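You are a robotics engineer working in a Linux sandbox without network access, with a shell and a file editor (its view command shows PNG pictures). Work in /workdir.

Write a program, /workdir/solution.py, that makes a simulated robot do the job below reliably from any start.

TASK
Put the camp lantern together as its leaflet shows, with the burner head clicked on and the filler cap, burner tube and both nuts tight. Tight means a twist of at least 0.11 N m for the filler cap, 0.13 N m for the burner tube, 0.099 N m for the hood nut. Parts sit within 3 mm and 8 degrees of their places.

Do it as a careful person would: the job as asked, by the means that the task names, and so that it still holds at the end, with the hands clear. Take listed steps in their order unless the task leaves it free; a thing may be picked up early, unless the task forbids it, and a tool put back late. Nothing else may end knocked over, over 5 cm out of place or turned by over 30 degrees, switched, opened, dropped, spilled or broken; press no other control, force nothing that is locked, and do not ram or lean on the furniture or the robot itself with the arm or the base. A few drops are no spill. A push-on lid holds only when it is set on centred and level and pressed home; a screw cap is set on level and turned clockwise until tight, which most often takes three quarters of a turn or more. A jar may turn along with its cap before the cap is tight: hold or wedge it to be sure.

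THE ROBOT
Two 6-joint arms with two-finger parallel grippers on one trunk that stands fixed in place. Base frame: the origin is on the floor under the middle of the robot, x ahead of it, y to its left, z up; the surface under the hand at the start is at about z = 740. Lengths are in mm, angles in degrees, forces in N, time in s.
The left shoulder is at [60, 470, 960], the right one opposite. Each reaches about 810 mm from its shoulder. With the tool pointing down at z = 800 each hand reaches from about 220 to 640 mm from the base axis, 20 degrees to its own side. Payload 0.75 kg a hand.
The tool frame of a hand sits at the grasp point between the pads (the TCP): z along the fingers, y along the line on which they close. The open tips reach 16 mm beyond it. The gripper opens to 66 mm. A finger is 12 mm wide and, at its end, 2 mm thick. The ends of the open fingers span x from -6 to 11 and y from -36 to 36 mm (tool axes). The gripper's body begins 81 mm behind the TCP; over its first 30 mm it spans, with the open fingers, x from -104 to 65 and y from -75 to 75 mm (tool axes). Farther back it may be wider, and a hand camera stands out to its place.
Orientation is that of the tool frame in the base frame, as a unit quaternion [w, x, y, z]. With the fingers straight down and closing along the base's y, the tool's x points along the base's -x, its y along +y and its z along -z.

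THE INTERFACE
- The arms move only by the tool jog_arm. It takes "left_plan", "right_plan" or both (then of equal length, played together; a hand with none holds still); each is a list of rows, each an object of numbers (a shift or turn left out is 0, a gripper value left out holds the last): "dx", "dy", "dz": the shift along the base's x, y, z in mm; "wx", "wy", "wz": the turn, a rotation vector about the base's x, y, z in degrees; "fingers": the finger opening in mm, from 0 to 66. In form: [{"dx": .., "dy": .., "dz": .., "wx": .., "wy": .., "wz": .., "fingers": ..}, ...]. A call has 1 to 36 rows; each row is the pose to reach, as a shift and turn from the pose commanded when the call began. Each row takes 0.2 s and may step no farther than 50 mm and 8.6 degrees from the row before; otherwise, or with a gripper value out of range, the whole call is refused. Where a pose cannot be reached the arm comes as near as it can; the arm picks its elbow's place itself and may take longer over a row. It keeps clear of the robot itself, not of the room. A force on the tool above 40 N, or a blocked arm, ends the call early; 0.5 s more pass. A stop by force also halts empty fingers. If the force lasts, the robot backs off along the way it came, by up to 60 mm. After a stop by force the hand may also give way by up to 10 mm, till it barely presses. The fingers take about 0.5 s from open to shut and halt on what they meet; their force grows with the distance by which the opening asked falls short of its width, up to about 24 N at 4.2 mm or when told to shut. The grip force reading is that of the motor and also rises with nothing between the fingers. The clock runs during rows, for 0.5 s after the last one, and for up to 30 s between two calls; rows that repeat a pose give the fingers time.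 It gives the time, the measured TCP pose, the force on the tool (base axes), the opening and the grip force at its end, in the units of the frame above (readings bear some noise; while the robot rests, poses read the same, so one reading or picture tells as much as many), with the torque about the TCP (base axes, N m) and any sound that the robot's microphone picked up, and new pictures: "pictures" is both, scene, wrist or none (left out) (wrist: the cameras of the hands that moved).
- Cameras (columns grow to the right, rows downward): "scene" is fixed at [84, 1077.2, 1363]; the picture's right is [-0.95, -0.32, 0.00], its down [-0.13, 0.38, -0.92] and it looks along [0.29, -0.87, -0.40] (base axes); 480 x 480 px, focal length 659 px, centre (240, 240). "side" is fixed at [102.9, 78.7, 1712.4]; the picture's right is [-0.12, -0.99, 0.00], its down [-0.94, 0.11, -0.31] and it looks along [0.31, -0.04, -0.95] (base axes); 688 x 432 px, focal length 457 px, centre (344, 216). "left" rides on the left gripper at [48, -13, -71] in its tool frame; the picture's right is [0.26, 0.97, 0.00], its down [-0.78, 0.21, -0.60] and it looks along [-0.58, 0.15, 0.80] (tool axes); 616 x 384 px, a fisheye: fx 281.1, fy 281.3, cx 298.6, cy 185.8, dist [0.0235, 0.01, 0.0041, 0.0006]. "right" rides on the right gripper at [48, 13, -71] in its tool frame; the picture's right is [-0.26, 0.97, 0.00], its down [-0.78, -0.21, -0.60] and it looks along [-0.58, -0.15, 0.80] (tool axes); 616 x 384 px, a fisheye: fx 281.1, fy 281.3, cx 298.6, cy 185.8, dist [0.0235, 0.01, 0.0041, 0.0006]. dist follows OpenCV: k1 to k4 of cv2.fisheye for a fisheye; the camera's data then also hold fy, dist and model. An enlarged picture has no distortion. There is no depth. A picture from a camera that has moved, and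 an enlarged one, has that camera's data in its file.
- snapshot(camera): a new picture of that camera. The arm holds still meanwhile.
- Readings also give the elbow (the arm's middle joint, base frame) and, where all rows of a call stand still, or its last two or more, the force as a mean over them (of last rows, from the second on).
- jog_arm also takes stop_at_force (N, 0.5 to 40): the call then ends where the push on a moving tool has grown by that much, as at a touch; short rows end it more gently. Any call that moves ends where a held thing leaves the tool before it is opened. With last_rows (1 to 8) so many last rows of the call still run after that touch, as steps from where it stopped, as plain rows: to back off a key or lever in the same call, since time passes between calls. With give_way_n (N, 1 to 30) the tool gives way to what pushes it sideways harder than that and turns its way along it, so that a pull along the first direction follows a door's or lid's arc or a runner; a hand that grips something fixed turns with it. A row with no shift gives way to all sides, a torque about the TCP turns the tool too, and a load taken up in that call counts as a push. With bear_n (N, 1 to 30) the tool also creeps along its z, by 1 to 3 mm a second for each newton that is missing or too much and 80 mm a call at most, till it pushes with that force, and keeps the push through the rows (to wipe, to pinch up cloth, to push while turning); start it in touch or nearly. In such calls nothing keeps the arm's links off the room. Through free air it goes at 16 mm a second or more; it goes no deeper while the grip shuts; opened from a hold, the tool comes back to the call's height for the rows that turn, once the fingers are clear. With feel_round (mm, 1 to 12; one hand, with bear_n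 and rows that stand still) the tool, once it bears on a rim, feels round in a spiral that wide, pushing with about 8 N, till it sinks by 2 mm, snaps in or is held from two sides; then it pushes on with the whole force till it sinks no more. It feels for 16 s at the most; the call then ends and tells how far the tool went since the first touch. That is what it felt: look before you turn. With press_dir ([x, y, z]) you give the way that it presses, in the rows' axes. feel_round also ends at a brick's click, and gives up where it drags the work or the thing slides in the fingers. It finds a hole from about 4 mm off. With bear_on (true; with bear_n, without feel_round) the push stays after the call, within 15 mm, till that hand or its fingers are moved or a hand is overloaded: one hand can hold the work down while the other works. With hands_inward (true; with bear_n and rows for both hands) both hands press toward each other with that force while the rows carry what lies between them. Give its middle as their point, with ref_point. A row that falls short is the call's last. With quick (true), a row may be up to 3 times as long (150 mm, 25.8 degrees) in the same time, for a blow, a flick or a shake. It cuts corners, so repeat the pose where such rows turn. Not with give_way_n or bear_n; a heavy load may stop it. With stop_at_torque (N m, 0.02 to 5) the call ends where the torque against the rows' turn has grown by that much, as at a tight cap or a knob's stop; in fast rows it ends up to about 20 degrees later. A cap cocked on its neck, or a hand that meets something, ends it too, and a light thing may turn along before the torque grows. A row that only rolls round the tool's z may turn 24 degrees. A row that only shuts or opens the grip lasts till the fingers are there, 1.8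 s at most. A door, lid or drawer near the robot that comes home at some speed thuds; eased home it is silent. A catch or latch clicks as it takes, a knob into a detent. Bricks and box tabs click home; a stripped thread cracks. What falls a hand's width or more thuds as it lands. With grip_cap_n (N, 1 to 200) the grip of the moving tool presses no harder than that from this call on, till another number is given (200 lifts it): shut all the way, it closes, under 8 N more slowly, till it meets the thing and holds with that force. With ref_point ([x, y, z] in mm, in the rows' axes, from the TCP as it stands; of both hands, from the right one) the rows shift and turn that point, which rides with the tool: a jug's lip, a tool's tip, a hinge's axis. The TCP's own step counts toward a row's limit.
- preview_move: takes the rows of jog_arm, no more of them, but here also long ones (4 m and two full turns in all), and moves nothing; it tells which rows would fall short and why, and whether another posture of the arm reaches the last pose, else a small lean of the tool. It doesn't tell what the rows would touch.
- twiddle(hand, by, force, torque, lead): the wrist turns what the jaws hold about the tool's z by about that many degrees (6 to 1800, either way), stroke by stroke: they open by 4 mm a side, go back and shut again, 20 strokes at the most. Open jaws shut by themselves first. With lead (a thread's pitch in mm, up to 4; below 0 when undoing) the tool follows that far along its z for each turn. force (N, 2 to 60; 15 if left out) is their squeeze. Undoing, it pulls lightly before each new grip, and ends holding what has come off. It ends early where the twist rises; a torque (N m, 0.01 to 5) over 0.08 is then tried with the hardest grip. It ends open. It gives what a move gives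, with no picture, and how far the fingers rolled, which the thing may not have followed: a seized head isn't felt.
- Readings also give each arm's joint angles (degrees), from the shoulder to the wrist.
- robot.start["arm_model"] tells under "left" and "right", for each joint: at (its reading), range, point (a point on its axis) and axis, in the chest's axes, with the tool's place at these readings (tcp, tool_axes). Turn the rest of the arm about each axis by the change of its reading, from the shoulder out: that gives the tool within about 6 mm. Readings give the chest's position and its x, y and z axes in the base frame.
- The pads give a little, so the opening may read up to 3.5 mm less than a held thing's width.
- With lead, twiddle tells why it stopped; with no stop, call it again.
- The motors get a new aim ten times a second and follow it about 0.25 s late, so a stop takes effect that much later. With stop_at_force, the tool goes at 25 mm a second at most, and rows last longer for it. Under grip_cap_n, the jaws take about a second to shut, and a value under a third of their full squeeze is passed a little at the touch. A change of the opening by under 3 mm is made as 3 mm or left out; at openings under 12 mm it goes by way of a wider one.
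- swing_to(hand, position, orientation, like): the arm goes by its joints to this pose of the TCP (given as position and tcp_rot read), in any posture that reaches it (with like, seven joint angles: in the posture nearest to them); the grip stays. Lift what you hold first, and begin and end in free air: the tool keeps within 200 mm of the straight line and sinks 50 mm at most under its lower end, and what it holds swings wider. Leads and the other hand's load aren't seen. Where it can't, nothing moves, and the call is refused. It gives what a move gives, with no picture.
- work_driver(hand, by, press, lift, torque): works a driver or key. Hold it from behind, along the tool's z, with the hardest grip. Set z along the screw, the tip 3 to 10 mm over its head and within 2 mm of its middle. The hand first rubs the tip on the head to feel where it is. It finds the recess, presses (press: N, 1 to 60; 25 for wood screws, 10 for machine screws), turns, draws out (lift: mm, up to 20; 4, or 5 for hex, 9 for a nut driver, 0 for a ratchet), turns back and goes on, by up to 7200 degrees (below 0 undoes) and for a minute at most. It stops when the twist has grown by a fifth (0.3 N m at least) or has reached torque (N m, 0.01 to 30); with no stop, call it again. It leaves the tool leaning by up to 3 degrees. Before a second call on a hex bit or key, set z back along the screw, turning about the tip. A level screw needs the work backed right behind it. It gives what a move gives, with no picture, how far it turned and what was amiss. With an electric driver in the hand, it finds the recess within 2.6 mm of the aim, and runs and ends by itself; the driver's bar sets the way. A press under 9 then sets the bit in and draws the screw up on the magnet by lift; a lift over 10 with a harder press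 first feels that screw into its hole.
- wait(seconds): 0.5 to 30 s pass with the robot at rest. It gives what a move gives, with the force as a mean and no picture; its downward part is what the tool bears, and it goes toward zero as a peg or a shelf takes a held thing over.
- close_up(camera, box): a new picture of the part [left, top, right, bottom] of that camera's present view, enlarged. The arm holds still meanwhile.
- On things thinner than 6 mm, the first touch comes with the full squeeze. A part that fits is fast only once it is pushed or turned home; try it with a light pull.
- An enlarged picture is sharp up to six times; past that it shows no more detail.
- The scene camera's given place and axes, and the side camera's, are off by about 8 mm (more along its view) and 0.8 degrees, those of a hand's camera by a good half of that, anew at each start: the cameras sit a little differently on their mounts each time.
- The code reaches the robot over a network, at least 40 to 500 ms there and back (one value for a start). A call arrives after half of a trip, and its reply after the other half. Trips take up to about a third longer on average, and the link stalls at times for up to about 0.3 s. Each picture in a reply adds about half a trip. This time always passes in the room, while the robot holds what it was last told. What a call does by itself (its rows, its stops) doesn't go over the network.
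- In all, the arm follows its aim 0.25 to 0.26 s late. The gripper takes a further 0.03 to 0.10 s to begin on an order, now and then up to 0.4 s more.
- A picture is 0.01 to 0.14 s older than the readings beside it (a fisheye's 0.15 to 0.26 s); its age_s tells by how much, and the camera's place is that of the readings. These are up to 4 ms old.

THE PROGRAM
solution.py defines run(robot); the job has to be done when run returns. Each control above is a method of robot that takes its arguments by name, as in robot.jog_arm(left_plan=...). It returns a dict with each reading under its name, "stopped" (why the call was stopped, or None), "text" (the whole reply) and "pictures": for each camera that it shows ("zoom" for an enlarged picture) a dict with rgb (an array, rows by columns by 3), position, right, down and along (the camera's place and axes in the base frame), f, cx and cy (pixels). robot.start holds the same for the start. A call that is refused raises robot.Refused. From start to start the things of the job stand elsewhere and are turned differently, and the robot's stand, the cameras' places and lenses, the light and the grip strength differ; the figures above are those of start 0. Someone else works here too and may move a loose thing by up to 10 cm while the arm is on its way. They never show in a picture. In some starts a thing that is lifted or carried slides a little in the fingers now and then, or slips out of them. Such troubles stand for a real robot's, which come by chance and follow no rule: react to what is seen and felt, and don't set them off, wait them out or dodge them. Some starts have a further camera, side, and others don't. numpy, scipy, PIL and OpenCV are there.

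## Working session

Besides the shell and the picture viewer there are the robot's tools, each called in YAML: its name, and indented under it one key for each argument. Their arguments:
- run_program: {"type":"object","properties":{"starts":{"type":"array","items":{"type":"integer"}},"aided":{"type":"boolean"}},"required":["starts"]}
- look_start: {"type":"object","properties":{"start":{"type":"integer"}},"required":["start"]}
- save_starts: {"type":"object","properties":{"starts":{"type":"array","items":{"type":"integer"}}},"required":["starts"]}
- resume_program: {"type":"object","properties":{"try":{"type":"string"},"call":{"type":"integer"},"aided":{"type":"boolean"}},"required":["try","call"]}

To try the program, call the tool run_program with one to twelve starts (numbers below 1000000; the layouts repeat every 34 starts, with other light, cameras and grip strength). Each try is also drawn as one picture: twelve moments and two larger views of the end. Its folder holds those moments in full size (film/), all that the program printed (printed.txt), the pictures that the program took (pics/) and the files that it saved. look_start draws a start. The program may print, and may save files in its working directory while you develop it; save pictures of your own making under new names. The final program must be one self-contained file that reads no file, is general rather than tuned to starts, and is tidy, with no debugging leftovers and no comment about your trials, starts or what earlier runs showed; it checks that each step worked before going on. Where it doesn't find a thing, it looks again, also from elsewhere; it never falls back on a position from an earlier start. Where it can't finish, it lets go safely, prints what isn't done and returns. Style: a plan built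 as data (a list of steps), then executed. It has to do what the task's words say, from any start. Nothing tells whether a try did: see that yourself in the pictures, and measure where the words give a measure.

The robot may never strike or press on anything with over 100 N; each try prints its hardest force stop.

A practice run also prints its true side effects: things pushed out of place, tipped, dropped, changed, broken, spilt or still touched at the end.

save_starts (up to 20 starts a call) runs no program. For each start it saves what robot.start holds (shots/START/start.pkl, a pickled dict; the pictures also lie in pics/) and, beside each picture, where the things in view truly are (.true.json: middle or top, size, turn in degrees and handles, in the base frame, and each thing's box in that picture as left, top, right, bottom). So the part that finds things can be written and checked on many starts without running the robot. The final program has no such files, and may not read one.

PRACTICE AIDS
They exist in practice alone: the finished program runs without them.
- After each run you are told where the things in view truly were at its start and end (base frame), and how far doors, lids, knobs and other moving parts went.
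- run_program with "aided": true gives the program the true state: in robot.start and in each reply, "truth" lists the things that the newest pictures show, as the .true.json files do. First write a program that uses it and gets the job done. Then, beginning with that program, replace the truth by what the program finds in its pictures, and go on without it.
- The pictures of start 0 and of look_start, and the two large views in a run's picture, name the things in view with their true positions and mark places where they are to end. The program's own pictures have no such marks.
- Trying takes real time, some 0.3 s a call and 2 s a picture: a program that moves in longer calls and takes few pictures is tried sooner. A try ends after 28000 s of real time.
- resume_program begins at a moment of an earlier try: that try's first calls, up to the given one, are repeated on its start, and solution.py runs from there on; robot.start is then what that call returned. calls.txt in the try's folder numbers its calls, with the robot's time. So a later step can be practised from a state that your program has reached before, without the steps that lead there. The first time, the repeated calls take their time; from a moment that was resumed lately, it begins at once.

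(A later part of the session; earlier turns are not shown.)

```bash
cd /workdir && cat src/h_job.py
```

```text
# ----------------------------------------------------- looking and carrying

# Poses of the left hand from which the table is searched; the right one mirrors them.
LOOKOUTS = [((390, 120, 980), 0, -25), ((460, 120, 980), 30, -15), ((320, 40, 980), -30, -15),
            ((460, 280, 980), -30, -15), ((390, 280, 980), -30, -30), ((470, 100, 970), -10, 25),
            ((370, 190, 980), -5, 22)]
REST = ((270, 380, 1010), -10, 0)


def mirrored(hand, point, heading, lean):
    side = 1 if hand.side == "left" else -1
    return pointing(np.multiply(point, (1, side, 1)), side * heading, lean)


def yaws_of(name, at, swing):
    """The turns through which a thing is sought; the hood's small holes need fine ones."""
    if name not in SWINGS and not lies(at):
        return ()
    swing = min(swing, SWINGS.get(name, 180))
    return np.arange(-90, 90, 3) if name == "hood" else np.arange(-swing, swing + 1, 10)


class Bench:
    """The two hands at the table: what they see, and how they fetch things."""

    def __init__(self, robot):
        self.robot, self.scene, self.tries = robot, Scene(), 0
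        self.left, self.right = self.hands = [Hand(robot, side) for side in ("left", "right")]

    def group(self, name):
        """A thing and the parts that ride on it."""
        scene = self.scene
        riders = {"tank": scene.built, "block": scene.pegged}.get(name, ())
        return [name, *riders]

    def close_view(self, hand, name, points, margin):
        sides = [(margin, 0, 0), (-margin, 0, 0), (0, margin, 0), (0, -margin, 0)]
        view = hand.zoom(np.vstack([points + side for side in sides]))
        return view.by_blueness() if name == "globe" else view

    def sight(self, hand, name, poses, search, unsure=None):
        """An enlarged picture of a thing at any of some poses; its solids; what may hide it."""
        scene, names = self.scene, self.group(name)
        solids = [Placed(shape_of(n), scene.on(name, n),
                         lines=n == name or n not in ("globe", unsure)) for n in names]
        skin = Placed(solids).skin()[::3]
        view = self.close_view(hand, name, np.vstack([apply(at, skin) for at in poses]), search + 3)
        return view, solids, [scene.placed(n) for n in scene.names(*names)] + hand.load()

    def look(self, hand, name, search=12.0, swing=0, unsure=None):
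        """Measures a thing near to where it was; tells whether it is there."""
        scene, at = self.scene, self.scene.at(name)
        view, solids, hiders = self.sight(hand, name, [at], search, unsure)
        found = hand.measure(view, solids, at, search, hiders, middle_of(name),
                             yaws_of(name, at, swing), name in scene.propped)
        strict = not self.faint(name) or name == "tank" and swing <= 10
        least = 0.5 if strict else 0.25 if lies(at) else 0.4
        if found.count < 40 or found.share < least:
            return False
        scene.put(name, hand.learn(found))
        return True

    def faint(self, name):
        """Whether a thing's lines show less clearly than most."""
        return (name == "globe" or name in self.scene.pegged
                or name == "tank" and len(self.scene.built) > 3)

    def identify(self, hand, name, guesses):
        """Measures a thing if it is near to one of some guessed poses; tells whether it is."""
        scene, middle, least = self.scene, middle_of(name), 0.48 if self.faint(name) else 0.6
        view, solids, hiders = self.sight(hand, name, guesses, 25)

        def measured(at, propped=False):
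            yaws = yaws_of(name, at, 180)
            return hand.measure(view, solids, at, 25, hiders, middle, yaws, propped)

        def merit_of(found):
            return (min(found.share, found.worst + 0.15) * (found.count >= 80)
                    - tilt_of(found.guess) / 4000 - 0.1 * found.propped)

        found = max(map(measured, guesses), key=merit_of)
        standing = [at for at in guesses if tilt_of(at) < 45]
        if name in scene.last and standing and 0.25 < merit_of(found) < least + 0.12:
            leaning = fit_propped(view, solids, standing, hiders, middle,
                                  yaws_of(name, standing[0], 180))
            if apply(leaning, skin_of(name))[:, 2].min() > TABLE - 15:
                found = max(found, measured(leaning, True), key=merit_of)
        rivals = [n for n in scene.names("block", *self.group(name))
                  if name != "block" and (found.share < 0.8 or kind_of(n) == kind_of(name))]
        if merit_of(found) < least or scene.taken(view.eye, apply(found.at, middle), rivals):
            return False
        scene.put(name, hand.learn(found))
        scene.propped |= {name} if found.propped else set()
        return True

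    def spot(self, hand, view, name):
        """Seeks a thing at its likeliest places in a wide picture; tells whether it is found."""
        scene = self.scene
        members = ({n: at[:3, 3] for n, at in scene.pegged.items()} if name == "block"
                   else {name: np.zeros(3)})
        known = [apply(scene.at(n), skin_of(n)) for n in scene.names("block", *self.group(name))]
        places = [[at] for at in scene.haunts(name)]
        places += [scene.postures(name, self.tries > 0, view.eye, *place)
                   for place in candidates(view, members, known)]
        return any(view.shows(apply(guesses[0], skin_of(name)[::5])) > 0.75
                   and self.identify(hand, name, guesses) for guesses in places)

    def find(self, names):
        """Searches the table for some things, from one place after the other."""
        first = max(self.tries - 1, 0)
        for lookout, hand in itertools.product(LOOKOUTS[first:] + LOOKOUTS[:first], self.hands):
            if names or not hand.measured:
                self.travel(hand, mirrored(hand, *lookout))
                if not hand.holds:
                    hand.grip(66)
                    if not hand.measured:
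                        hand.find_fingers()
                view = hand.snapshot()
                names = [name for name in names if not self.spot(hand, view, name)]
        if names:
            self.scene.doubted.clear()
            raise Trouble("cannot find the " + ", ".join(names))
        self.scene.back = max(self.scene.back, self.scene.points()[:, 0].max() + 15)

    def travel(self, hand, target):
        """Takes a hand to a pose, with the other one out of its way."""
        for other in self.hands:
            if other is not hand:
                self.rest(other)
        hand.resting = False
        self.fly(hand, target)

    def rest(self, hand):
        if not hand.resting:
            self.fly(hand, mirrored(hand, *REST))
            hand.resting = True

    def fly(self, hand, target):
        """Takes a hand up, over what is in its way, and down to a pose."""
        here, scene = hand.tool, self.scene
        points = scene.points() if scene.names() else np.zeros((0, 3))
        load = Hull(apply(hand.held, skin_of(hand.holds)), True) if hand.holds else None

        def clear(q):
            tool = hand.links.pose(q + hand.offsets)
            return scene.clearance(hand.side, tool, hand.gap, points, load)

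        def column(tool, top):
            return [hand.raised(tool, z)
                    for z in np.linspace(tool[2, 3], top, int(max(top - tool[2, 3], 0) / 22) + 2)]

        ways = []
        for top in min(here[2, 3], target[2, 3]) + np.arange(0, 260, 20):
            up, down = column(here, top), column(target, top)[::-1]
            shift = change(hand.links.pose(up[-1]), hand.links.pose(down[0]))[:3]
            count = int(max(norm(shift) / 25, abs(up[-1] - down[0]).max() / 6.5)) + 2
            over = list(np.linspace(up[-1], down[0], count))
            least = min(map(clear, over))
            ways.append((min(least, 22) - top / 1000, up + over[1:-1] + down))
            if least > 22 or least > min(map(clear, (hand.q, down[-1]))) - 1.5 and count < 4:
                break
        hand.follow(max(ways, key=lambda way: way[0])[1])

    def survey(self):
        self.find([name for name in ("tank", "block", "hood", "frame", "collar", "mantle", "globe")
                   if name not in self.scene.loose])

    def see_again(self, hand, name, search):
        """Measures a thing that is about to be taken."""
        scene = self.scene
        if name in scene.built:
            return self.see_again(hand, "tank", search)
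        if name in scene.pegged and self.look(hand, "block", search):
            search = 5
        if not (self.look(hand, name, search, swing=10) or self.look(hand, name, 30, swing=60)):
            raise Lost(name)

    def reach_for(self, hand, name, grip):
        """Brings the open fingers round a thing, by sight."""
        scene = self.scene
        hand.grip(opening(name, grip))
        hover, planned = grip @ pose((0, 0, -38)), scene.at(name)
        above = pose((0, 0, max(TABLE + 135 - apply(planned @ hover, TIPS)[2], 0)))
        self.travel(hand, hand.links.pose(hand.raised(above @ planned @ hover, 0) + hand.offsets))
        view = hand.outlook([scene.placed(n) for n in scene.names(*self.group(name))])
        if name not in scene.loose or view.shows(apply(planned, skin_of(name))) > 0.5:
            self.see_again(hand, name, 20)
        self.travel(hand, scene.at(name) @ hover)
        for _ in range(3):
            self.see_again(hand, name, 8)
            shift, turn = hand.error(scene.at(name) @ hover)
            if norm(shift) < 7 and norm(turn) < 3:
                break
            hand.line(scene.at(name) @ hover)
        target = scene.at(name) @ grip
        if norm(change(planned @ grip, target)[:3]) > 25:
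            raise Trouble(f"the {name} has moved")
        hand.line(target @ pose((0, 0, -18)), 8)
        hand.alight(target, TIPS, 0.9)

    def close_on(self, hand, name, grip):
        hand.grip(0, grip_cap_n=PARTS[name].squeeze)
        if hand.gap < 3 and name in self.scene.loose:
            raise Lost(name, "the fingers miss the {}")
        if abs(hand.gap - width_of(name, grip)) > 4:
            raise Trouble(f"the fingers closed to {hand.gap:.0f} mm on the {name}")

    def take(self, hand, name, grip):
        scene = self.scene
        self.reach_for(hand, name, grip)
        self.close_on(hand, name, grip)
        hand.holds, hand.held = name, inv(hand.tool) @ scene.at(name)
        hand.held[1, 3] -= apply(hand.held @ grip, TIPS)[1]
        height = 46 if name == "plunger" else 24
        scene.remove(name)
        scene.doubted.clear()
        self.lift(hand, height, 6)
        self.see_load(hand)

    def lift(self, hand, height, pace):
        tool = hand.tool
        hand.follow([hand.raised(tool, tool[2, 3] + z)
                     for z in np.linspace(0, height, int(height / pace) + 2)[1:]])

    def see_load(self, hand):
        """Measures how the part lies in the fingers; it may have slid or swung in them."""
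        name, keyed = hand.holds, PARTS[hand.holds].keyed
        for width, height in PARTS[name].necks:
            drop = height - apply(inv(hand.held), TIPS)[2]
            if hand.gap < width + 1 and drop > 5:
                hand.held = hand.held @ pose((0, 0, -drop))
        view = self.close_view(hand, name, apply(hand.tool @ hand.held, skin_of(name)), 10)
        axes, pads = np.kron(np.eye(2), view.tool[:3, :3]), apply(inv(hand.held), TIPS)

        def fitted(swing, doubt, search, yaws=()):
            guess = changed(view.tool @ hand.held, swing * axes[:, 4], pads)
            return fit(view, shape_of(name), guess, axes @ doubt @ axes.T, search, (), pads, yaws)

        fast = fitted(0, spread(1.2, 0.4, 1.2, 1.5, 2, 3 if keyed else 1), 4)
        slid = max((fitted(swing, spread(5, 0.5, 5, 2, 10, 8 if keyed else 1), 12,
                           range(-15, 16, 3) if keyed else ()) for swing in (-6, 0, 6)),
                   key=lambda f: f.share)
        found = slid if slid.share > max(fast.share + 0.03, 0.45) else fast
        if found.share < PARTS[name].share:
            raise Trouble(f"cannot see the {name} in the fingers")
        hand.held = inv(view.tool) @ found.at

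    def height(self, hand):
        """Of the held part's foot over the table."""
        return (hand.tool @ hand.held)[2, 3] - TABLE

    def lower(self, hand, place, height):
        """One step of the held part's foot toward a point; gives the height that it is at."""
        hand.steer(hand.held[:3, 3], np.array([*place, TABLE + height]))
        return self.height(hand)

    def sink(self, hand, place, until, lead=4.8):
        """Lowers the held part's foot to a height; tells whether nothing stood in the way."""
        goal = height = self.height(hand)
        while height > until and height - goal < lead:
            goal = min(goal, height + 1) - 1.3
            height = self.lower(hand, place, goal)
        return height <= until

    def put_down(self, hand, at):
        """Leaves the held part at a pose."""
        name = hand.holds
        self.travel(hand, pose((0, 0, 30)) @ at @ inv(hand.held))
        self.see_load(hand)
        hand.line(pose((0, 0, 8)) @ at @ inv(hand.held), 5)
        self.sink(hand, at[:2, 3], at[2, 3] - TABLE - 10)
        self.scene.put(name, settled(hand.tool @ hand.held, at, middle_of(name)))
        self.let_go(hand)
        self.see_again(hand, name, 8)

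    def move(self, name, hand, grip, at):
        self.take(hand, name, grip)
        self.put_down(hand, at)

    def tip_up(self, name):
        """Tips the fallen frame back onto its plate: the shut fingers reach down between
        its rods and push the top of the plate over."""
        scene, points = self.scene, self.scene.points(name)

        def stroke(heading, lean):
            return [flat(scene.at(name)) @ pointing(tips, heading, lean) @ pose((0, 0, -16))
                    for tips in ((52, 0, 110), (52, 0, 52), (-50, 0, 66), (-50, 0, 120))]

        value, hand, *way = max(((merit(scene, hand, stroke(*way), 0, points) - way[1] / 4, hand, *way)
                                 for hand in self.hands
                                 for way in itertools.product(range(0, 360, 15), LEANS[:6])),
                                key=lambda choice: choice[0])
        if value < 0:
            raise Trouble(f"no hand can tip the {name} up")
        hand.grip(66)
        self.travel(hand, stroke(*way)[0])
        self.see_again(hand, name, 20)
        hand.grip(0)
        for tool in stroke(*way):
            hand.line(tool, 8)
        scene.put(name, flat(scene.at(name)) @ pose((-63, 0, 0)))
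        hand.grip(66)
        self.see_again(hand, name, 20)

    def put_aside(self, name, way):
        """Takes a part out of the tank's way."""
        scene = self.scene
        for hand in nearest_first(scene, self.hands, name):
            for grip, at in ways_to_move(scene, hand, name, free_spots(scene, [hand], name, way)):
                return self.move(name, hand, grip, at)
        raise Trouble(f"no room to put the {name} aside")

    def bring_near(self, name):
        """Moves a part, and stands it up if it has fallen over, till a hand can take it
        in a grip that also sets it on; gives that hand and grip."""
        scene = self.scene
        for _ in range(4):
            choice = best_grip(scene, self.hands, name)
            if choice:
                return choice
            move = next_move(scene, self.hands, name, 1) or next_move(scene, self.hands, name, 2)
            if not move:
                break
            self.move(name, *move)
        raise Lost(name, "no hand can take the {} to its seat")

    def slide_tank(self):
        """Slides the tank by its post to where the hands can work on it from above."""
        scene = self.scene
        way, yaw, blocking = tank_way(scene, *self.hands)
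        for name in blocking:
            self.put_aside(name, way)
        for _ in range(10):
            at = scene.at("tank")
            way = way[norm(way - at[:2, 3]).argmin():]
            if norm(way[-1] - at[:2, 3]) < 9 and abs(wrap(yaw - yaw_of(at))) < 10:
                return
            self.slide(way, yaw)
        raise Trouble("the tank does not slide to its place")

    def slide(self, way, yaw):
        """One pull, as far along the way as one grip allows."""
        scene, best = self.scene, (-1, None)
        at, points = scene.at("tank"), scene.points("tank")
        length = np.r_[0, np.cumsum(norm(np.diff(way, axis=0)))]
        stops = np.linspace(0, length[-1], int(length[-1] / 20) + 3)
        for hand in self.hands:
            for value, grip in ways_to_take(scene, hand, "tank"):
                tools = [upright([*(np.interp(s, length, c) for c in way.T), TABLE],
                                 yaw_of(at) + t * wrap(yaw - yaw_of(at))) @ grip
                         for s, t in zip(stops, np.linspace(0, 1, len(stops)))]
                fits = np.cumprod([merit(scene, hand, [tool], 16, points) > 17 for tool in tools])
                value += 30 * fits.mean()
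                if fits.sum() > 1 and value > best[0]:
                    best = value, (hand, grip, tools[1:min(fits.sum(), 9)])
        if best[1] is None:
            raise Trouble("no hand can slide the tank")
        hand, grip, tools = best[1]
        self.reach_for(hand, "tank", grip)
        self.close_on(hand, "tank", grip)
        hand.follow([hand.angles(tool) for tool in tools], loaded=True)
        scene.put("tank", flat(hand.tool @ inv(grip)))
        self.let_go(hand)
        if not self.look(hand, "tank", 15, swing=20):
            raise Lost("tank")

    def let_go(self, hand, by=17):
        hand.grip(min(hand.gap + by, 66))
        hand.holds = None
        self.lift(hand, 40, 8)
```

```bash
cd /workdir && cat src/i_build.py
```

```text
# ------------------------------------------------------ putting it together

# Offsets at which a part that stands on a rim is tried, in turn.
SEEK = [radius * spin("z", 360 * k / count)[:2, 0]
        for radius, count in ((0, 1), (1.2, 6), (2.3, 8)) for k in range(count)]


class Assembly(Bench):
    """The steps of the job.  Each goes on from the state that it finds."""

    def __init__(self, robot):
        super().__init__(robot)
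        self.rehearsed = None

    def holder(self, name):
        return next((hand for hand in self.hands if hand.holds == name), None)

    def place_of(self, name):
        return (self.scene.at("tank") @ self.scene.seat(name))[:2, 3]

    def fetch(self, name):
        """Takes a part in a grip in which it can be set on."""
        if self.holder(name) or name in self.scene.built:
            return
        hand, grip = self.bring_near(name)
        if PARTS[name].blinds:
            self.rehearse(hand, name, grip)
        self.take(hand, name, grip)

    def best_seat(self, hand, name, grip):
        return max(ways_to_seat(self.scene, hand, name, grip), key=lambda way: way[0])[1]

    def over(self, seat, height):
        """The pose of a part whose foot is at a height over its seat on the tank."""
        return self.scene.at("tank") @ pose((0, 0, height - seat[2, 3])) @ seat

    def rehearse(self, hand, name, grip):
        """Measures the rods with the empty hand, from where it will hold a part over them."""
        seat = self.best_seat(hand, name, grip)
        hand.grip(opening(name, grip))
        for height in hover_of(name) + 20, PARTS[name].gates[0] + 8:
            self.travel(hand, self.over(seat, height) @ grip)
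            self.see_again(hand, "tank", 15)
        self.see_rods(hand)
        self.rehearsed = hand.offsets, hand.doubt, hand.learnt_at

    def see_rods(self, hand):
        found = self.see_seat(hand, "frame")
        if found.share > 0.5:
            x, y, _ = apply(found.at, (0, 0, length_of("frame")))
            self.scene.built["frame"] = upright((x, y, PARTS["frame"].seat[2]), yaw_of(found.at))

    def see_past(self, hand):
        """Measures the tank; if the held part hides it, with that part held aside."""
        if not self.look(hand, "tank", 12, swing=10):
            self.travel(hand, pose(-40 * unit(hand.tool[:3, 0] * (1, 1, 0))) @ hand.tool)
            self.see_again(hand, "tank", 25)

    def feed(self, hand, name, gate):
        """Lowers the held part through a narrow place, feeling round if it stands on the rim."""
        place, through = self.place_of(name), gate - PARTS[name].depth
        if self.sink(hand, place, through):
            return True
        return any(self.lower(hand, place + offset, gate - 5.5) <= through
                   for offset in np.repeat(SEEK, 2, 0))

    def set_on(self, name):
        """Brings the held part over its seat and down onto it."""
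        scene, part, hand = self.scene, PARTS[name], self.holder(name)
        if name in scene.built:
            return
        if part.blinds:
            hand.offsets, hand.doubt, hand.learnt_at = self.rehearsed
        seat = self.best_seat(hand, name, inv(hand.held))
        askew = pose(turn=(0, 0, part.keyed * (0, 2.5, -2.5)[self.tries % 3]))

        def tool(height):
            return self.over(seat, height) @ askew @ inv(hand.held)

        self.travel(hand, tool(hover_of(name)))
        if name == "frame":
            self.see_past(hand)
        elif not part.blinds:
            self.see_again(hand, "tank", 12)
        hand.snapped = False
        for gate in part.gates:
            self.see_load(hand)
            hand.line(tool(gate + 11), 6)
            if not part.blinds:
                self.look(hand, "tank", 3)
            hand.line(tool(gate + 5), 3)
            if not self.feed(hand, name, gate) and not part.clicks:
                raise Trouble(f"the {name} does not go in")
        rest = seat[2, 3] + (part.thread.travel if part.thread else 0)
        if self.height(hand) > rest + 12:
            hand.line(tool(rest + 5), 3, loaded=True)
        self.sink(hand, self.place_of(name), rest - 3)
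        if part.clicks:
            self.click(hand, name)
        elif self.height(hand) > rest + 2.5:
            self.sink(hand, self.place_of(name), rest + 1, lead=9)
        self.see_load(hand)
        if self.height(hand) > rest + 4.5 or tilt_of(hand.tool @ hand.held) > 6:
            raise Trouble(f"the {name} does not go down")
        scene.built[name] = pose((0, 0, rest - seat[2, 3])) @ seat

    def click(self, hand, name):
        """Presses the held part down, harder and harder, till it is heard to snap home."""
        for force in (12, 16, 20, 24, 28, 32):
            if not hand.snapped:
                self.lower(hand, self.place_of(name), self.height(hand) - force / hand.STIFFNESS)
        if not hand.snapped:
            raise Trouble(f"the {name} does not click on")

    def turning_hand(self, name):
        """The hand that holds a part on the tank; it takes hold of it if none does."""
        if not self.holder(name):
            scene, grip = self.scene, grip_pose(name, 0, 0)
            _, seat, hand = max(((*way, hand) for hand in self.hands
                                 for way in ways_to_seat(scene, hand, name, grip)),
                                key=lambda way: way[0])
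            scene.built[name] = pose((0, 0, scene.built[name][2, 3] - seat[2, 3])) @ seat
            self.reach_for(hand, name, grip)
            hand.holds, hand.held = name, inv(grip)
        return self.holder(name)

    def regrip(self, hand, name, heading, by_sight):
        """Opens the fingers, turns them back to a heading and takes hold of the part again."""
        scene, grip = self.scene, grip_pose(name, heading, 0)

        def target():
            return upright(scene.at(name)[:3, 3], yaw_of(scene.at("tank"))) @ grip

        hand.grip(opening(name, grip, 10))
        hand.holds = None
        hand.roll(hand.angles(target())[5] - hand.q[5])
        if by_sight:
            self.see_again(hand, "tank", 6)
        hand.alight(target(), TIPS)
        self.close_on(hand, name, grip)
        hand.holds, hand.held = name, inv(hand.tool) @ scene.at(name)

    def screw(self, name, short=None):
        """Turns a part that is set on till it is tight, or so many degrees short of its seat:
        in long strokes at first, and then in short steps, with the tank pressed down, till it
        has resisted for several of them."""
        scene, part, hand = self.scene, PARTS[name], self.turning_hand(name)
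        thread, pitch = part.thread, part.thread.travel / part.thread.turn
        first = 90 * np.sign(yaw_of(inv(scene.at("tank")) @ hand.tool)) + thread.stroke
        left, unseen, room, excess = (scene.built[name][2, 3] - part.seat[2]) / pitch, np.inf, 0, 0
        while excess < 0.18 and (short is None or left > short + 1):
            if left < -thread.turn / 3:
                raise Trouble(f"the {name} does not get tight")
            if room < 5:
                by_sight = unseen > 80 or excess > 0
                self.regrip(hand, name, first, by_sight)
                unseen, room = 0 if by_sight else unseen, 2 * thread.stroke
            step = min(5 if excess > 0.01 else max(left - (short or 70), 12), room)
            hand.roll(step, 5 if step < 13 else 1)
            excess = max(excess + np.clip(hand.twist() - thread.tight - 0.01, -0.01, 0.07), 0)
            left, unseen, room = left - step, unseen + step, room - step
            scene.built[name][2, 3] = part.seat[2] + max(left, 0) * pitch
        if short is None:
            scene.built[name] = scene.seat(name)

    def run_down(self, name):
        """Turns a nut down to the hood; a single tight nut would lever the hood up."""
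        self.screw(name, short=50)

    def see_tank_without(self, hand, name):
        """Measures the tank by all that is on it but one part.  A nut is not left out:
        it is held by its rod, and from above little else shows how the tank is turned."""
        unsure = None if kind_of(name) == "nut" else name
        if not (self.look(hand, "tank", 8, swing=10, unsure=unsure)
                or self.look(hand, "tank", 30, swing=60, unsure=unsure)):
            raise Lost("tank")

    def see_seat(self, hand, name):
        """Measures how a part sits on the tank; gives the fit of its pose there."""
        scene = self.scene
        view = self.close_view(hand, name, apply(scene.at(name), skin_of(name)), 9)
        others = [scene.placed(n) for n in scene.names(name)]
        doubt = spread(0.6, 0.6, 4, 1.5, 1.5, 2 if PARTS[name].keyed else 0.1)
        found = fit(view, shape_of(name), scene.at(name), doubt, 6, others, middle_of(name))
        found.at = inv(scene.at("tank")) @ found.at
        return found

    def check(self, name):
        """Lets go of a part and makes sure by sight that it sits where it belongs.
        One that does not is left to be screwed farther down, or to be taken again."""
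        scene, part, hand = self.scene, PARTS[name], self.holder(name)
        if hand:
            self.let_go(hand, 9)
        else:
            hand = min(self.hands, key=lambda h: h.resting)
        self.see_tank_without(hand, name)
        found = self.see_seat(hand, name)
        off = found.at[:3, 3] - scene.seat(name)[:3, 3]
        if found.share < part.share:
            raise Trouble(f"cannot see the {name} in its place")
        if norm(off[:2]) > 2.8 or abs(off[2]) > (3 if part.thread else 2) or tilt_of(found.at) > 5:
            if not part.thread and not part.clicks:
                scene.remove(name)
                scene.put(name, scene.at("tank") @ found.at)
            raise Trouble(f"the {name} does not sit in its place")
        if part.keyed:
            scene.built[name] = flat(found.at, part.seat[2])
        if name == "tube":
            self.see_tank_without(hand, "frame")
            self.see_rods(hand)

    def get_free(self):
        """Takes the hands up, away from the work; they keep only what is loose."""
        for hand in self.hands:
            if not hand.resting:
                if hand.holds in self.scene.built or hand.gap < 3:
                    hand.holds = None
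                if not hand.holds:
                    hand.grip(min(hand.gap + 10, 66))
                if hand.tool[2, 3] < TABLE + 230:
                    self.lift(hand, 40, 8)

    def recover(self, trouble):
        """Gets the hands free again and finds what is lost or has been dropped."""
        scene, sought = self.scene, []
        self.get_free()
        if isinstance(trouble, Lost):
            name = trouble.name
            sought = [name] if name == "tank" else ["block"] if name in scene.pegged else []
            if name != "tank":
                if self.tries > 1:
                    scene.doubted.append(apply(scene.at(name), middle_of(name)))
                scene.remove(name)
        self.find(sought + [n for n in scene.last if n not in scene.names() and not self.holder(n)])
        if "frame" in scene.loose and lies(scene.at("frame")):
            self.tip_up("frame")

    def put_back(self):
        """Leaves a part that is still held where it was taken from."""
        self.get_free()
        for hand in self.hands:
            if hand.holds:
                self.put_down(hand, self.scene.last[hand.holds])

    def withdraw(self):
        for hand in self.hands:
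            self.rest(hand)


# ---------------------------------------------------------------- the plan

PUT_ON = (Assembly.fetch, Assembly.set_on, Assembly.check)
SCREW_ON = (Assembly.fetch, Assembly.set_on, Assembly.screw, Assembly.check)
RUN_DOWN = (Assembly.fetch, Assembly.set_on, Assembly.run_down, Assembly.check)
TIGHTEN = (Assembly.screw, Assembly.check)

# What each step does, its actions, and the thing that they are done to.
PLAN = [
    ("find the parts", (Assembly.survey,)),
    ("slide the tank within reach", (Assembly.slide_tank,)),
    ("screw on the filler cap", SCREW_ON, "cap"),
    ("put in the pump plunger", PUT_ON, "plunger"),
    ("put on the collar", PUT_ON, "collar"),
    ("put on the frame", PUT_ON, "frame"),
    ("screw on the burner tube", SCREW_ON, "tube"),
    ("click on the burner head", PUT_ON, "head"),
    ("put on the mantle", PUT_ON, "mantle"),
    ("put on the globe", PUT_ON, "globe"),
    ("put on the hood", PUT_ON, "hood"),
    ("run down the first nut", RUN_DOWN, "nut 1"),
    ("screw on the second nut", SCREW_ON, "nut 2"),
    ("tighten the first nut", TIGHTEN, "nut 1"),
    ("tighten the second nut", TIGHTEN, "nut 2"),
    ("take the hands away", (Assembly.withdraw,)),
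]
GIVE_UP = [("put the part back", (Assembly.put_back,)), PLAN[-1]]


def carry_out(job, title, actions, *thing):
    """Does one step, with up to five more tries; tells whether it is done."""
    trouble = None
    for job.tries in range(6):
        try:
            if trouble:
                job.recover(trouble)
            for action in actions:
                action(job, *thing)
            return True
        except (Trouble, ValueError, job.robot.Refused) as error:
            trouble = error
            print(f"{title}: {error}")
    return False


def run(robot):
    job = Assembly(robot)
    for k, step in enumerate(PLAN):
        if not carry_out(job, *step):
            print("Not done: " + "; ".join(title for title, *_ in PLAN[k:]))
            for rest in GIVE_UP:
                carry_out(job, *rest)
            return
```

```bash
cd /workdir && cat src/g_scene.py
```

```text
# ------------------------------------------------------- room for the hands

SWINGS = {"tank": 180, "block": 180, "frame": 90, "hood": 90}     # of the things that aren't round
LEANS = np.array([0, 10, 20, 30, 35, 40, 45, 50, 55])
TRUNK = 115.0       # how far the robot's own front stands out


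@lru_cache(None)
def bulk(side, gap):
    """The hand as convex solids: two finger tips, two fingers, and its body."""
    middle = box((11.5, -9), (1, 10), (0,))
    tips = box((8.3, -2.1), (0, 2), (16.3,)) + middle
    rest = middle + box((21, -24), (6, 25), (-40,)) + box((29, -29), (6, 28), (-55, -81))
    y = -13 if side == "left" else 13
    body = [box((-32, 32), (-75, 75), (-81, -111)), box((-104, -32), (-32, 32), (-85, -140)),
            box((40, 66), (y - 14, y + 14), (-66, -111)), box((-45, 45), (-45, 45), (-111, -230))]
    return [Hull(c, plain=True) for c in both_fingers(tips, gap) + both_fingers(rest, gap) + body]


def gap_to(hull, points):
    return (points @ hull.planes[:, :3].T + hull.planes[:, 3]).max(1).min(initial=99)


class Scene:
    """Where the things are: loose, on the tank or on the block.  The hands keep in front
    of back, as the leaflet stands behind the things."""

    def __init__(self):
        self.loose, self.built, self.last, self.back = {}, {}, {}, 600.0
        self.propped = set()    # parts that have fallen and lean on something
        self.doubted = []       # places where a search has taken something else for a part
        self.pegged = {name: pose(at) for name, at in ON_BLOCK.items()}

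    def on(self, base, name):
        return np.eye(4) if name == base else {**self.built, **self.pegged}[name]

    def at(self, name):
        base = "tank" if name in self.built else "block" if name in self.pegged else name
        return self.loose[base] @ self.on(base, name)

    def seat(self, name):
        """The place on the tank where a part belongs."""
        part = PARTS[name]
        return (flat(self.built["frame"], 0) if part.framed else np.eye(4)) @ pose(part.seat)

    def put(self, name, at):
        if name in self.built:
            self.built[name] = inv(self.loose["tank"]) @ at
        elif name in self.pegged:
            self.pegged[name] = inv(self.loose["block"]) @ at
        else:
            self.loose[name] = at

    def remove(self, name):
        if name in self.names():
            self.last[name] = self.at(name)
        for places in self.loose, self.built, self.pegged:
            places.pop(name, None)
        self.propped.discard(name)

    def names(self, *without):
        pegged = self.pegged if "block" in self.loose else ()
        return [name for name in [*self.loose, *self.built, *pegged] if name not in without]

    def placed(self, name):
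        return Placed(shape_of(name), self.at(name))

    def points(self, *without):
        return np.vstack([apply(self.at(name), skin_of(name)) for name in self.names(*without)])

    def taken(self, eye, point, names):
        """Whether what is seen at a point is one of these things, or is not what it seems."""
        known = [(apply(self.at(name), middle_of(name)), max(LOOKS[kind_of(name)][1], 13))
                 for name in names] + [(place, 25) for place in self.doubted]
        return any(norm((middle - point)[:2]) < radius
                   or radius < 26 and norm(np.cross(middle - eye, unit(point - eye))) < 12
                   for middle, radius in known)

    def haunts(self, name):
        """The poses at which a thing is sought first."""
        if name in self.loose or name in self.last:
            yield self.loose.get(name, self.last.get(name))
        if name in ON_BLOCK:
            yield self.at("block") @ pose(ON_BLOCK[name])

    def postures(self, name, fallen, eye, point, yaw):
        """The poses that a thing may have that is seen in line with a point of the table."""
        if name not in PARTS or name == "tank":
            return [upright(point, yaw)]
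        if name == "frame" and fallen:
            plate = point + (eye - point) * 36 / (eye[2] - TABLE)
            lying = [resting(name, point, turn, ON_RODS) for turn in range(0, 360, 60)]
            return [upright(point, yaw), *(pose((*(plate - at[:3, 3])[:2], 0)) @ at for at in lying)]
        points = [point]
        if "block" in self.loose:
            raised = point + (eye - point) * BLOCK[2] / (eye[2] - TABLE)
            if (abs(apply(inv(self.at("block")), raised)) < np.add(BLOCK, 20)).all():
                points.append(raised)
        tilts = (0, *PARTS[name].tumbles) if fallen else (0,)
        return [resting(name, p, yaw, tilt) for p in points for tilt in tilts]

    def clearance(self, side, tool, gap, points, load=None):
        """How far the hand and its load keep from the points, the table, the back and
        the robot's trunk."""
        near = apply(inv(tool), points[norm(points - apply(tool, (0, 0, -70))) < 190])
        hulls, least = bulk(side, round(gap)) + ([load] if load else []), 40.0
        for k, hull in enumerate(hulls):
            x, _, z = apply(tool, hull.corners).T
            gap = min(gap_to(hull, near), z.min() - TABLE, x.min() - TRUNK,
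                      (self.back + 0.5 * (z - TABLE) - x).min())
            least = min(least, gap + (9 if k < 2 else 0))
        return least


def grip_pose(name, heading, lean):
    """The tool's pose in the frame of a part that stands."""
    tool = pointing((0, 0, 0), heading, lean)
    tool[:3, 3] = -apply(tool, (3.1 * lean / 50, 0, 16.2 - 3 * lean / 50))
    tool[2, 3] += PARTS[name].tips - apply(tool, (8.1, 0, 16.2))[2]
    return tool


def side_grip(name, heading, lean, roll):
    """The tool's pose in the frame of a part that has fallen over.  The finger tips keep
    off the table, whether the part lies on its side or stands on the end they point to."""
    part, tool = PARTS[name], pointing((0, 0, 0), heading, lean, roll)
    cos, sin = abs(tool[2, 2]), np.sin(np.radians(lean))
    depth = min(part.width / 2 - 2.5 - 5 * cos, 7) / sin
    height = length_of(name) / 2 if endwise(tool) else part.waist
    margin = 2.5 + depth * cos + 5 * sin
    if cos > 0.5:
        height = max(height, margin) if lean < 90 else min(height, length_of(name) - margin)
    tool[:3, 3] = (0, 0, height) - apply(tool, (3.1, 0, 16.2 - depth))
    return tool


def endwise(grip):
    return abs(grip[2, 1]) > 0.7


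def width_of(name, grip):
    return length_of(name) if endwise(grip) else PARTS[name].width


def opening(name, grip, by=16):
    return min(width_of(name, grip) + by, 66)


def lean_of(tool):
    return 180 - tilt_of(tool)


def grips_on(name, at):
    """The grips that may be tried on a part at this pose."""
    if tilt_of(at) <= 45:
        across = [turn + half for half in (0, 180) for turn in PARTS[name].across]
        return [grip_pose(name, heading, lean) for lean in LEANS
                for heading in across or range(0, 360, 10 if lean < 35 else 5)]
    if not lies(at):
        return [side_grip(name, heading, lean, roll) for heading in range(0, 360, 15)
                for lean in (130, 135, 140) for roll in (0, 180)]
    down = np.degrees(np.arctan2(-at[2, 1], -at[2, 0]))
    return ([side_grip(name, down, lean, roll)
             for lean in (40, 45, 50, 70, 90, 110, 130) for roll in (0, 180)]
            + [side_grip(name, down + aside, 90, roll) for aside in (-45, -25, 0, 25, 45)
               for roll in (-90, 90) if length_of(name) < 55])


def sort_of(name, grip):
    """What grips have in common that differ only by a turn of a round part."""
    return tuple((grip if name in SWINGS else grip[2]).round(2).flat)


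def hover_of(name):
    """The height on the tank from which a part comes straight down onto its seat."""
    return max(PARTS[name].gates[0], 92 * (PARTS[name].seat[1] == 0)) + 22


def merit(scene, hand, tools, gap, points, own=None):
    """How well a hand fits at all of these poses; below 0 it does not."""
    angles = [hand.angles(tool) for tool in tools]
    room = min(hand.links.room(q) for q in angles)
    if room < 0:
        return room - 50
    clear = min(scene.clearance(hand.side, tool, gap, points) for tool in tools)
    if own is not None:
        clear = min(clear, *(gap_to(hull, own) + 4 for hull in bulk(hand.side, round(gap))[2:]))
    if clear < 3:
        return clear - 3
    return (10 + min(clear, 16) + 0.6 * min(room, 16) - 2 * max(3 - room, 0)
            - abs(angles[0][3]) / 20 - abs(angles[0][5]) / 90)


def ways_to_take(scene, hand, name, lean=180):
    """(merit, grip) for the grips up to this lean that the hand can take, the best first."""
    at, points, ways = scene.at(name), scene.points(name), []
    for grip in grips_on(name, at):
        if lean_of(grip) < lean + 0.1:
            tools = [at @ grip @ pose((0, 0, -back)) for back in (0, 20, 40)]
            tools.append(pose((0, 0, 35 if name in scene.pegged else 5)) @ at @ grip)
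            value = merit(scene, hand, tools, opening(name, grip), points,
                          apply(inv(grip), skin_of(name)))
            if value > 0:
                ways.append((value - 0.12 * lean_of(tools[0]) - 3 * endwise(grip), grip))
    return sorted(ways, key=lambda way: -way[0])


def best_of_each_sort(name, ways):
    firsts = {}
    for value, grip in ways:
        firsts.setdefault(sort_of(name, grip), (value, grip))
    return list(firsts.values())


def ways_to_seat(scene, hand, name, grip):
    """(merit, pose on the tank) for the ways in which a part in this grip can be set on."""
    part, tank, points = PARTS[name], scene.at("tank"), scene.points(name)
    rises = np.linspace(0, hover_of(name) - part.seat[2], 3)
    yaws = (0, 180) if part.keyed else range(0, 360, 10)
    for yaw in np.array([-90, 90]) - yaw_of(grip) if part.thread else yaws:
        seat = scene.seat(name) @ pose(turn=(0, 0, yaw))
        tools = [pose((0, 0, z)) @ tank @ seat @ grip for z in rises]
        value = merit(scene, hand, tools, opening(name, grip, 8), points)
        if part.thread:
            value -= 2 * max(abs(hand.angles(tools[0])[5]) + part.thread.stroke - 160, 0)
        yield value, seat


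def best_grip(scene, hands, name):
    """The hand, and its grip, that can both take a part and set it on; else None.
    A part that has fallen over is to be stood up first, if it can stand."""
    best, part = (0, None), PARTS[name]
    if part.stands and tilt_of(scene.at(name)) > 45:
        return None
    for hand in hands:
        for value, grip in best_of_each_sort(name, ways_to_take(scene, hand, name, part.lean)):
            seating = max(v for v, _ in ways_to_seat(scene, hand, name, grip))
            if seating > 0 and value + seating > best[0]:
                best = value + seating, (hand, grip)
    return best[1]


# -------------------------------------------------------- a way for the tank

FRONT, LEFT = 225.0, 315.0      # nothing is put nearer to the robot, or farther left


class Floor:
    """A grid over the part of the table where the things lie."""

    def __init__(self):
        self.xy = np.stack(np.meshgrid(np.arange(250, 700, 5.0), np.arange(-290, 320, 5.0)), -1)

    def distance(self, points, shift=(0, 0)):
        """From each cell to the nearest of these points."""
        return cKDTree(points[:, :2]).query(self.xy + shift)[0] if len(points) else self.xy[..., 0]

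    def tank_room(self, points, yaws):
        knobs = [self.distance(points, spin("z", yaw)[:2, 0] * -63) - 14 for yaw in yaws]
        return np.min([self.distance(points) - 59, *knobs], 0)

    def ways(self, start, toll):
        """The cost of the cheapest way to each cell, and the cell before it on that way."""
        index = np.arange(toll.size).reshape(toll.shape)[2:-2, 2:-2].ravel()
        steps = [(a, b) for a in range(-2, 3) for b in range(-2, 3) if np.gcd(a, b) == 1]
        ends = np.concatenate([index + a * toll.shape[1] + b for a, b in steps])
        begins = np.tile(index, len(steps))
        length = np.repeat([5 * np.hypot(*step) for step in steps], len(index))
        graph = coo_matrix((length * (toll.flat[begins] + toll.flat[ends]) / 2, (begins, ends)),
                           (toll.size,) * 2)
        return csgraph.dijkstra(graph, indices=norm(self.xy - start).argmin(),
                                return_predecessors=True)


def tank_way(scene, left, right):
    """The way along which to slide the tank, its yaw at the end, and the parts in that way."""
    floor, tank, plans = Floor(), scene.at("tank"), []
    movable = scene.names("tank", "block", *ON_BLOCK)
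    for yaw in (-20.0, -55.0):
        yaws = np.linspace(yaw_of(tank), yaw, 3)
        points = scene.points("tank", *movable)
        fixed, last = floor.tank_room(points, yaws[:2]), floor.tank_room(points, yaws)
        rooms = {n: floor.tank_room(apply(scene.at(n), skin_of(n)), yaws) for n in movable}
        toll = 0.3 + np.maximum(18 - fixed, 0) ** 2 / 100 + 100 * (fixed < 0)
        toll += sum(np.clip(16 - room, 0, 10) / 12 for room in rooms.values())
        cost, before = floor.ways(tank[:2, 3], toll)
        port = spin("z", yaw)[:2, 1] * PORT
        far = np.max([norm(floor.xy + s * port - left.links.shoulder[:2]) for s in (-1, 1)], 0)
        other = norm(floor.xy - right.links.shoulder[:2])
        cost = (cost.reshape(toll.shape) + 2 * abs(yaw - yaw_of(tank))
                + 2 * np.maximum(far - 520, 0) + 40 * np.maximum(far - 555, 0)
                + 2 * np.clip(other - 570, 0, 150) + 20 * np.maximum(15 - last, 0)
                + 1000 * ((floor.xy[..., 0] < FRONT + 60) | (floor.xy[..., 1] > LEFT - 60))
                + sum(4 * np.clip(35 - room, 0, 25) for room in rooms.values())
                + sum(4 * np.maximum(125 - norm(floor.xy - scene.at(n)[:2, 3]), 0)
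                      for n in ("tube", "head", "nut 1", "nut 2")))
        cells = [cost.argmin()]
        while before[cells[-1]] >= 0:
            cells.append(before[cells[-1]])
        blocking = [n for n, room in rooms.items() if room.flat[cells[0]] < 15
                    or room.flat[cells].min() < min(7, room.flat[cells[-1]] - 3)]
        plans.append((cost.min(), floor.xy.reshape(-1, 2)[cells[::-1]], yaw, blocking))
    return min(plans, key=lambda plan: plan[0])[1:]


def free_spots(scene, hands, name, way=(), roll=0):
    """Places near these hands where a part can be put aside, the best first: off the
    tank's way, and so far from the robot that the part may still roll some mm."""
    floor, radius = Floor(), max(norm(skin_of(name)[:, :2]).max(), length_of(name) / 2)
    room = floor.distance(scene.points(name)) - radius
    if len(way):
        room = np.minimum(room, floor.distance(np.array(way)) - radius - 72)
    worth = 3 * np.minimum(room, 60) - 0.1 * norm(floor.xy - scene.at(name)[:2, 3])
    for hand in hands:
        worth -= np.maximum(abs(norm(floor.xy - hand.links.shoulder[:2]) - 430) - 40, 0)
    worth[(room < 15) | (floor.xy[..., 0] < FRONT + radius + 10 + roll)
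          | (floor.xy[..., 1] > LEFT - radius)] = -np.inf
    for _ in range(8):
        k = np.unravel_index(worth.argmax(), worth.shape)
        if np.isfinite(worth[k]):
            yield np.array([*floor.xy[k], TABLE])
        worth[norm(floor.xy - floor.xy[k]) < 35] = -np.inf


def ways_to_move(scene, hand, name, spots, tilt=0):
    """(grip, new pose) for carrying a part to the spots and leaving it there at a tilt:
    at each spot the best way to stand it, or the best for each direction to lay it."""
    takes, points = best_of_each_sort(name, ways_to_take(scene, hand, name)), scene.points(name)
    takes = [take for take in takes if abs(lean_of(take[1]) - tilt) < 56][:8]
    for spot in spots if takes else ():
        ways = []
        for yaw in range(0, 360, 20):
            for value, grip in takes:
                under = np.degrees(np.arctan2(grip[1, 2], grip[0, 2])) if tilt else 0
                at = resting(name, spot, yaw, tilt) @ pose(turn=(0, 0, -under))
                tools = [pose((0, 0, z)) @ at @ grip for z in (0, 35)]
                fits = merit(scene, hand, tools, opening(name, grip), points)
                ways += [(value + fits, yaw * (tilt > 0), grip, at)] if fits > 14 else []
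        ways.sort(key=lambda way: -way[0])
        for k, (_, direction, grip, at) in enumerate(ways):
            if all(direction != way[1] for way in ways[:k]):
                yield grip, at


def nearest_first(scene, hands, name):
    return sorted(hands, key=lambda hand: norm(hand.links.shoulder - scene.at(name)[:3, 3]))


def next_move(scene, hands, name, count):
    """(hand, grip, new pose) of the first of so many moves after which a part can be
    taken to its seat; else None."""
    part, trial = PARTS[name], copy.deepcopy(scene)
    trial.remove(name)
    fallen = tilt_of(scene.at(name)) > 45
    tilt = part.tumbles[0] if fallen and count > 1 or not part.stands else 0
    for hand in nearest_first(scene, hands, name):
        spots = free_spots(scene, {hand, hands[0]}, name, roll=30 if tilt else 0)
        for grip, at in ways_to_move(scene, hand, name, spots, tilt):
            trial.put(name, at)
            if (best_grip(trial, hands, name) if count == 1
                    else next_move(trial, hands, name, count - 1)):
                return hand, grip, at
    return None
```

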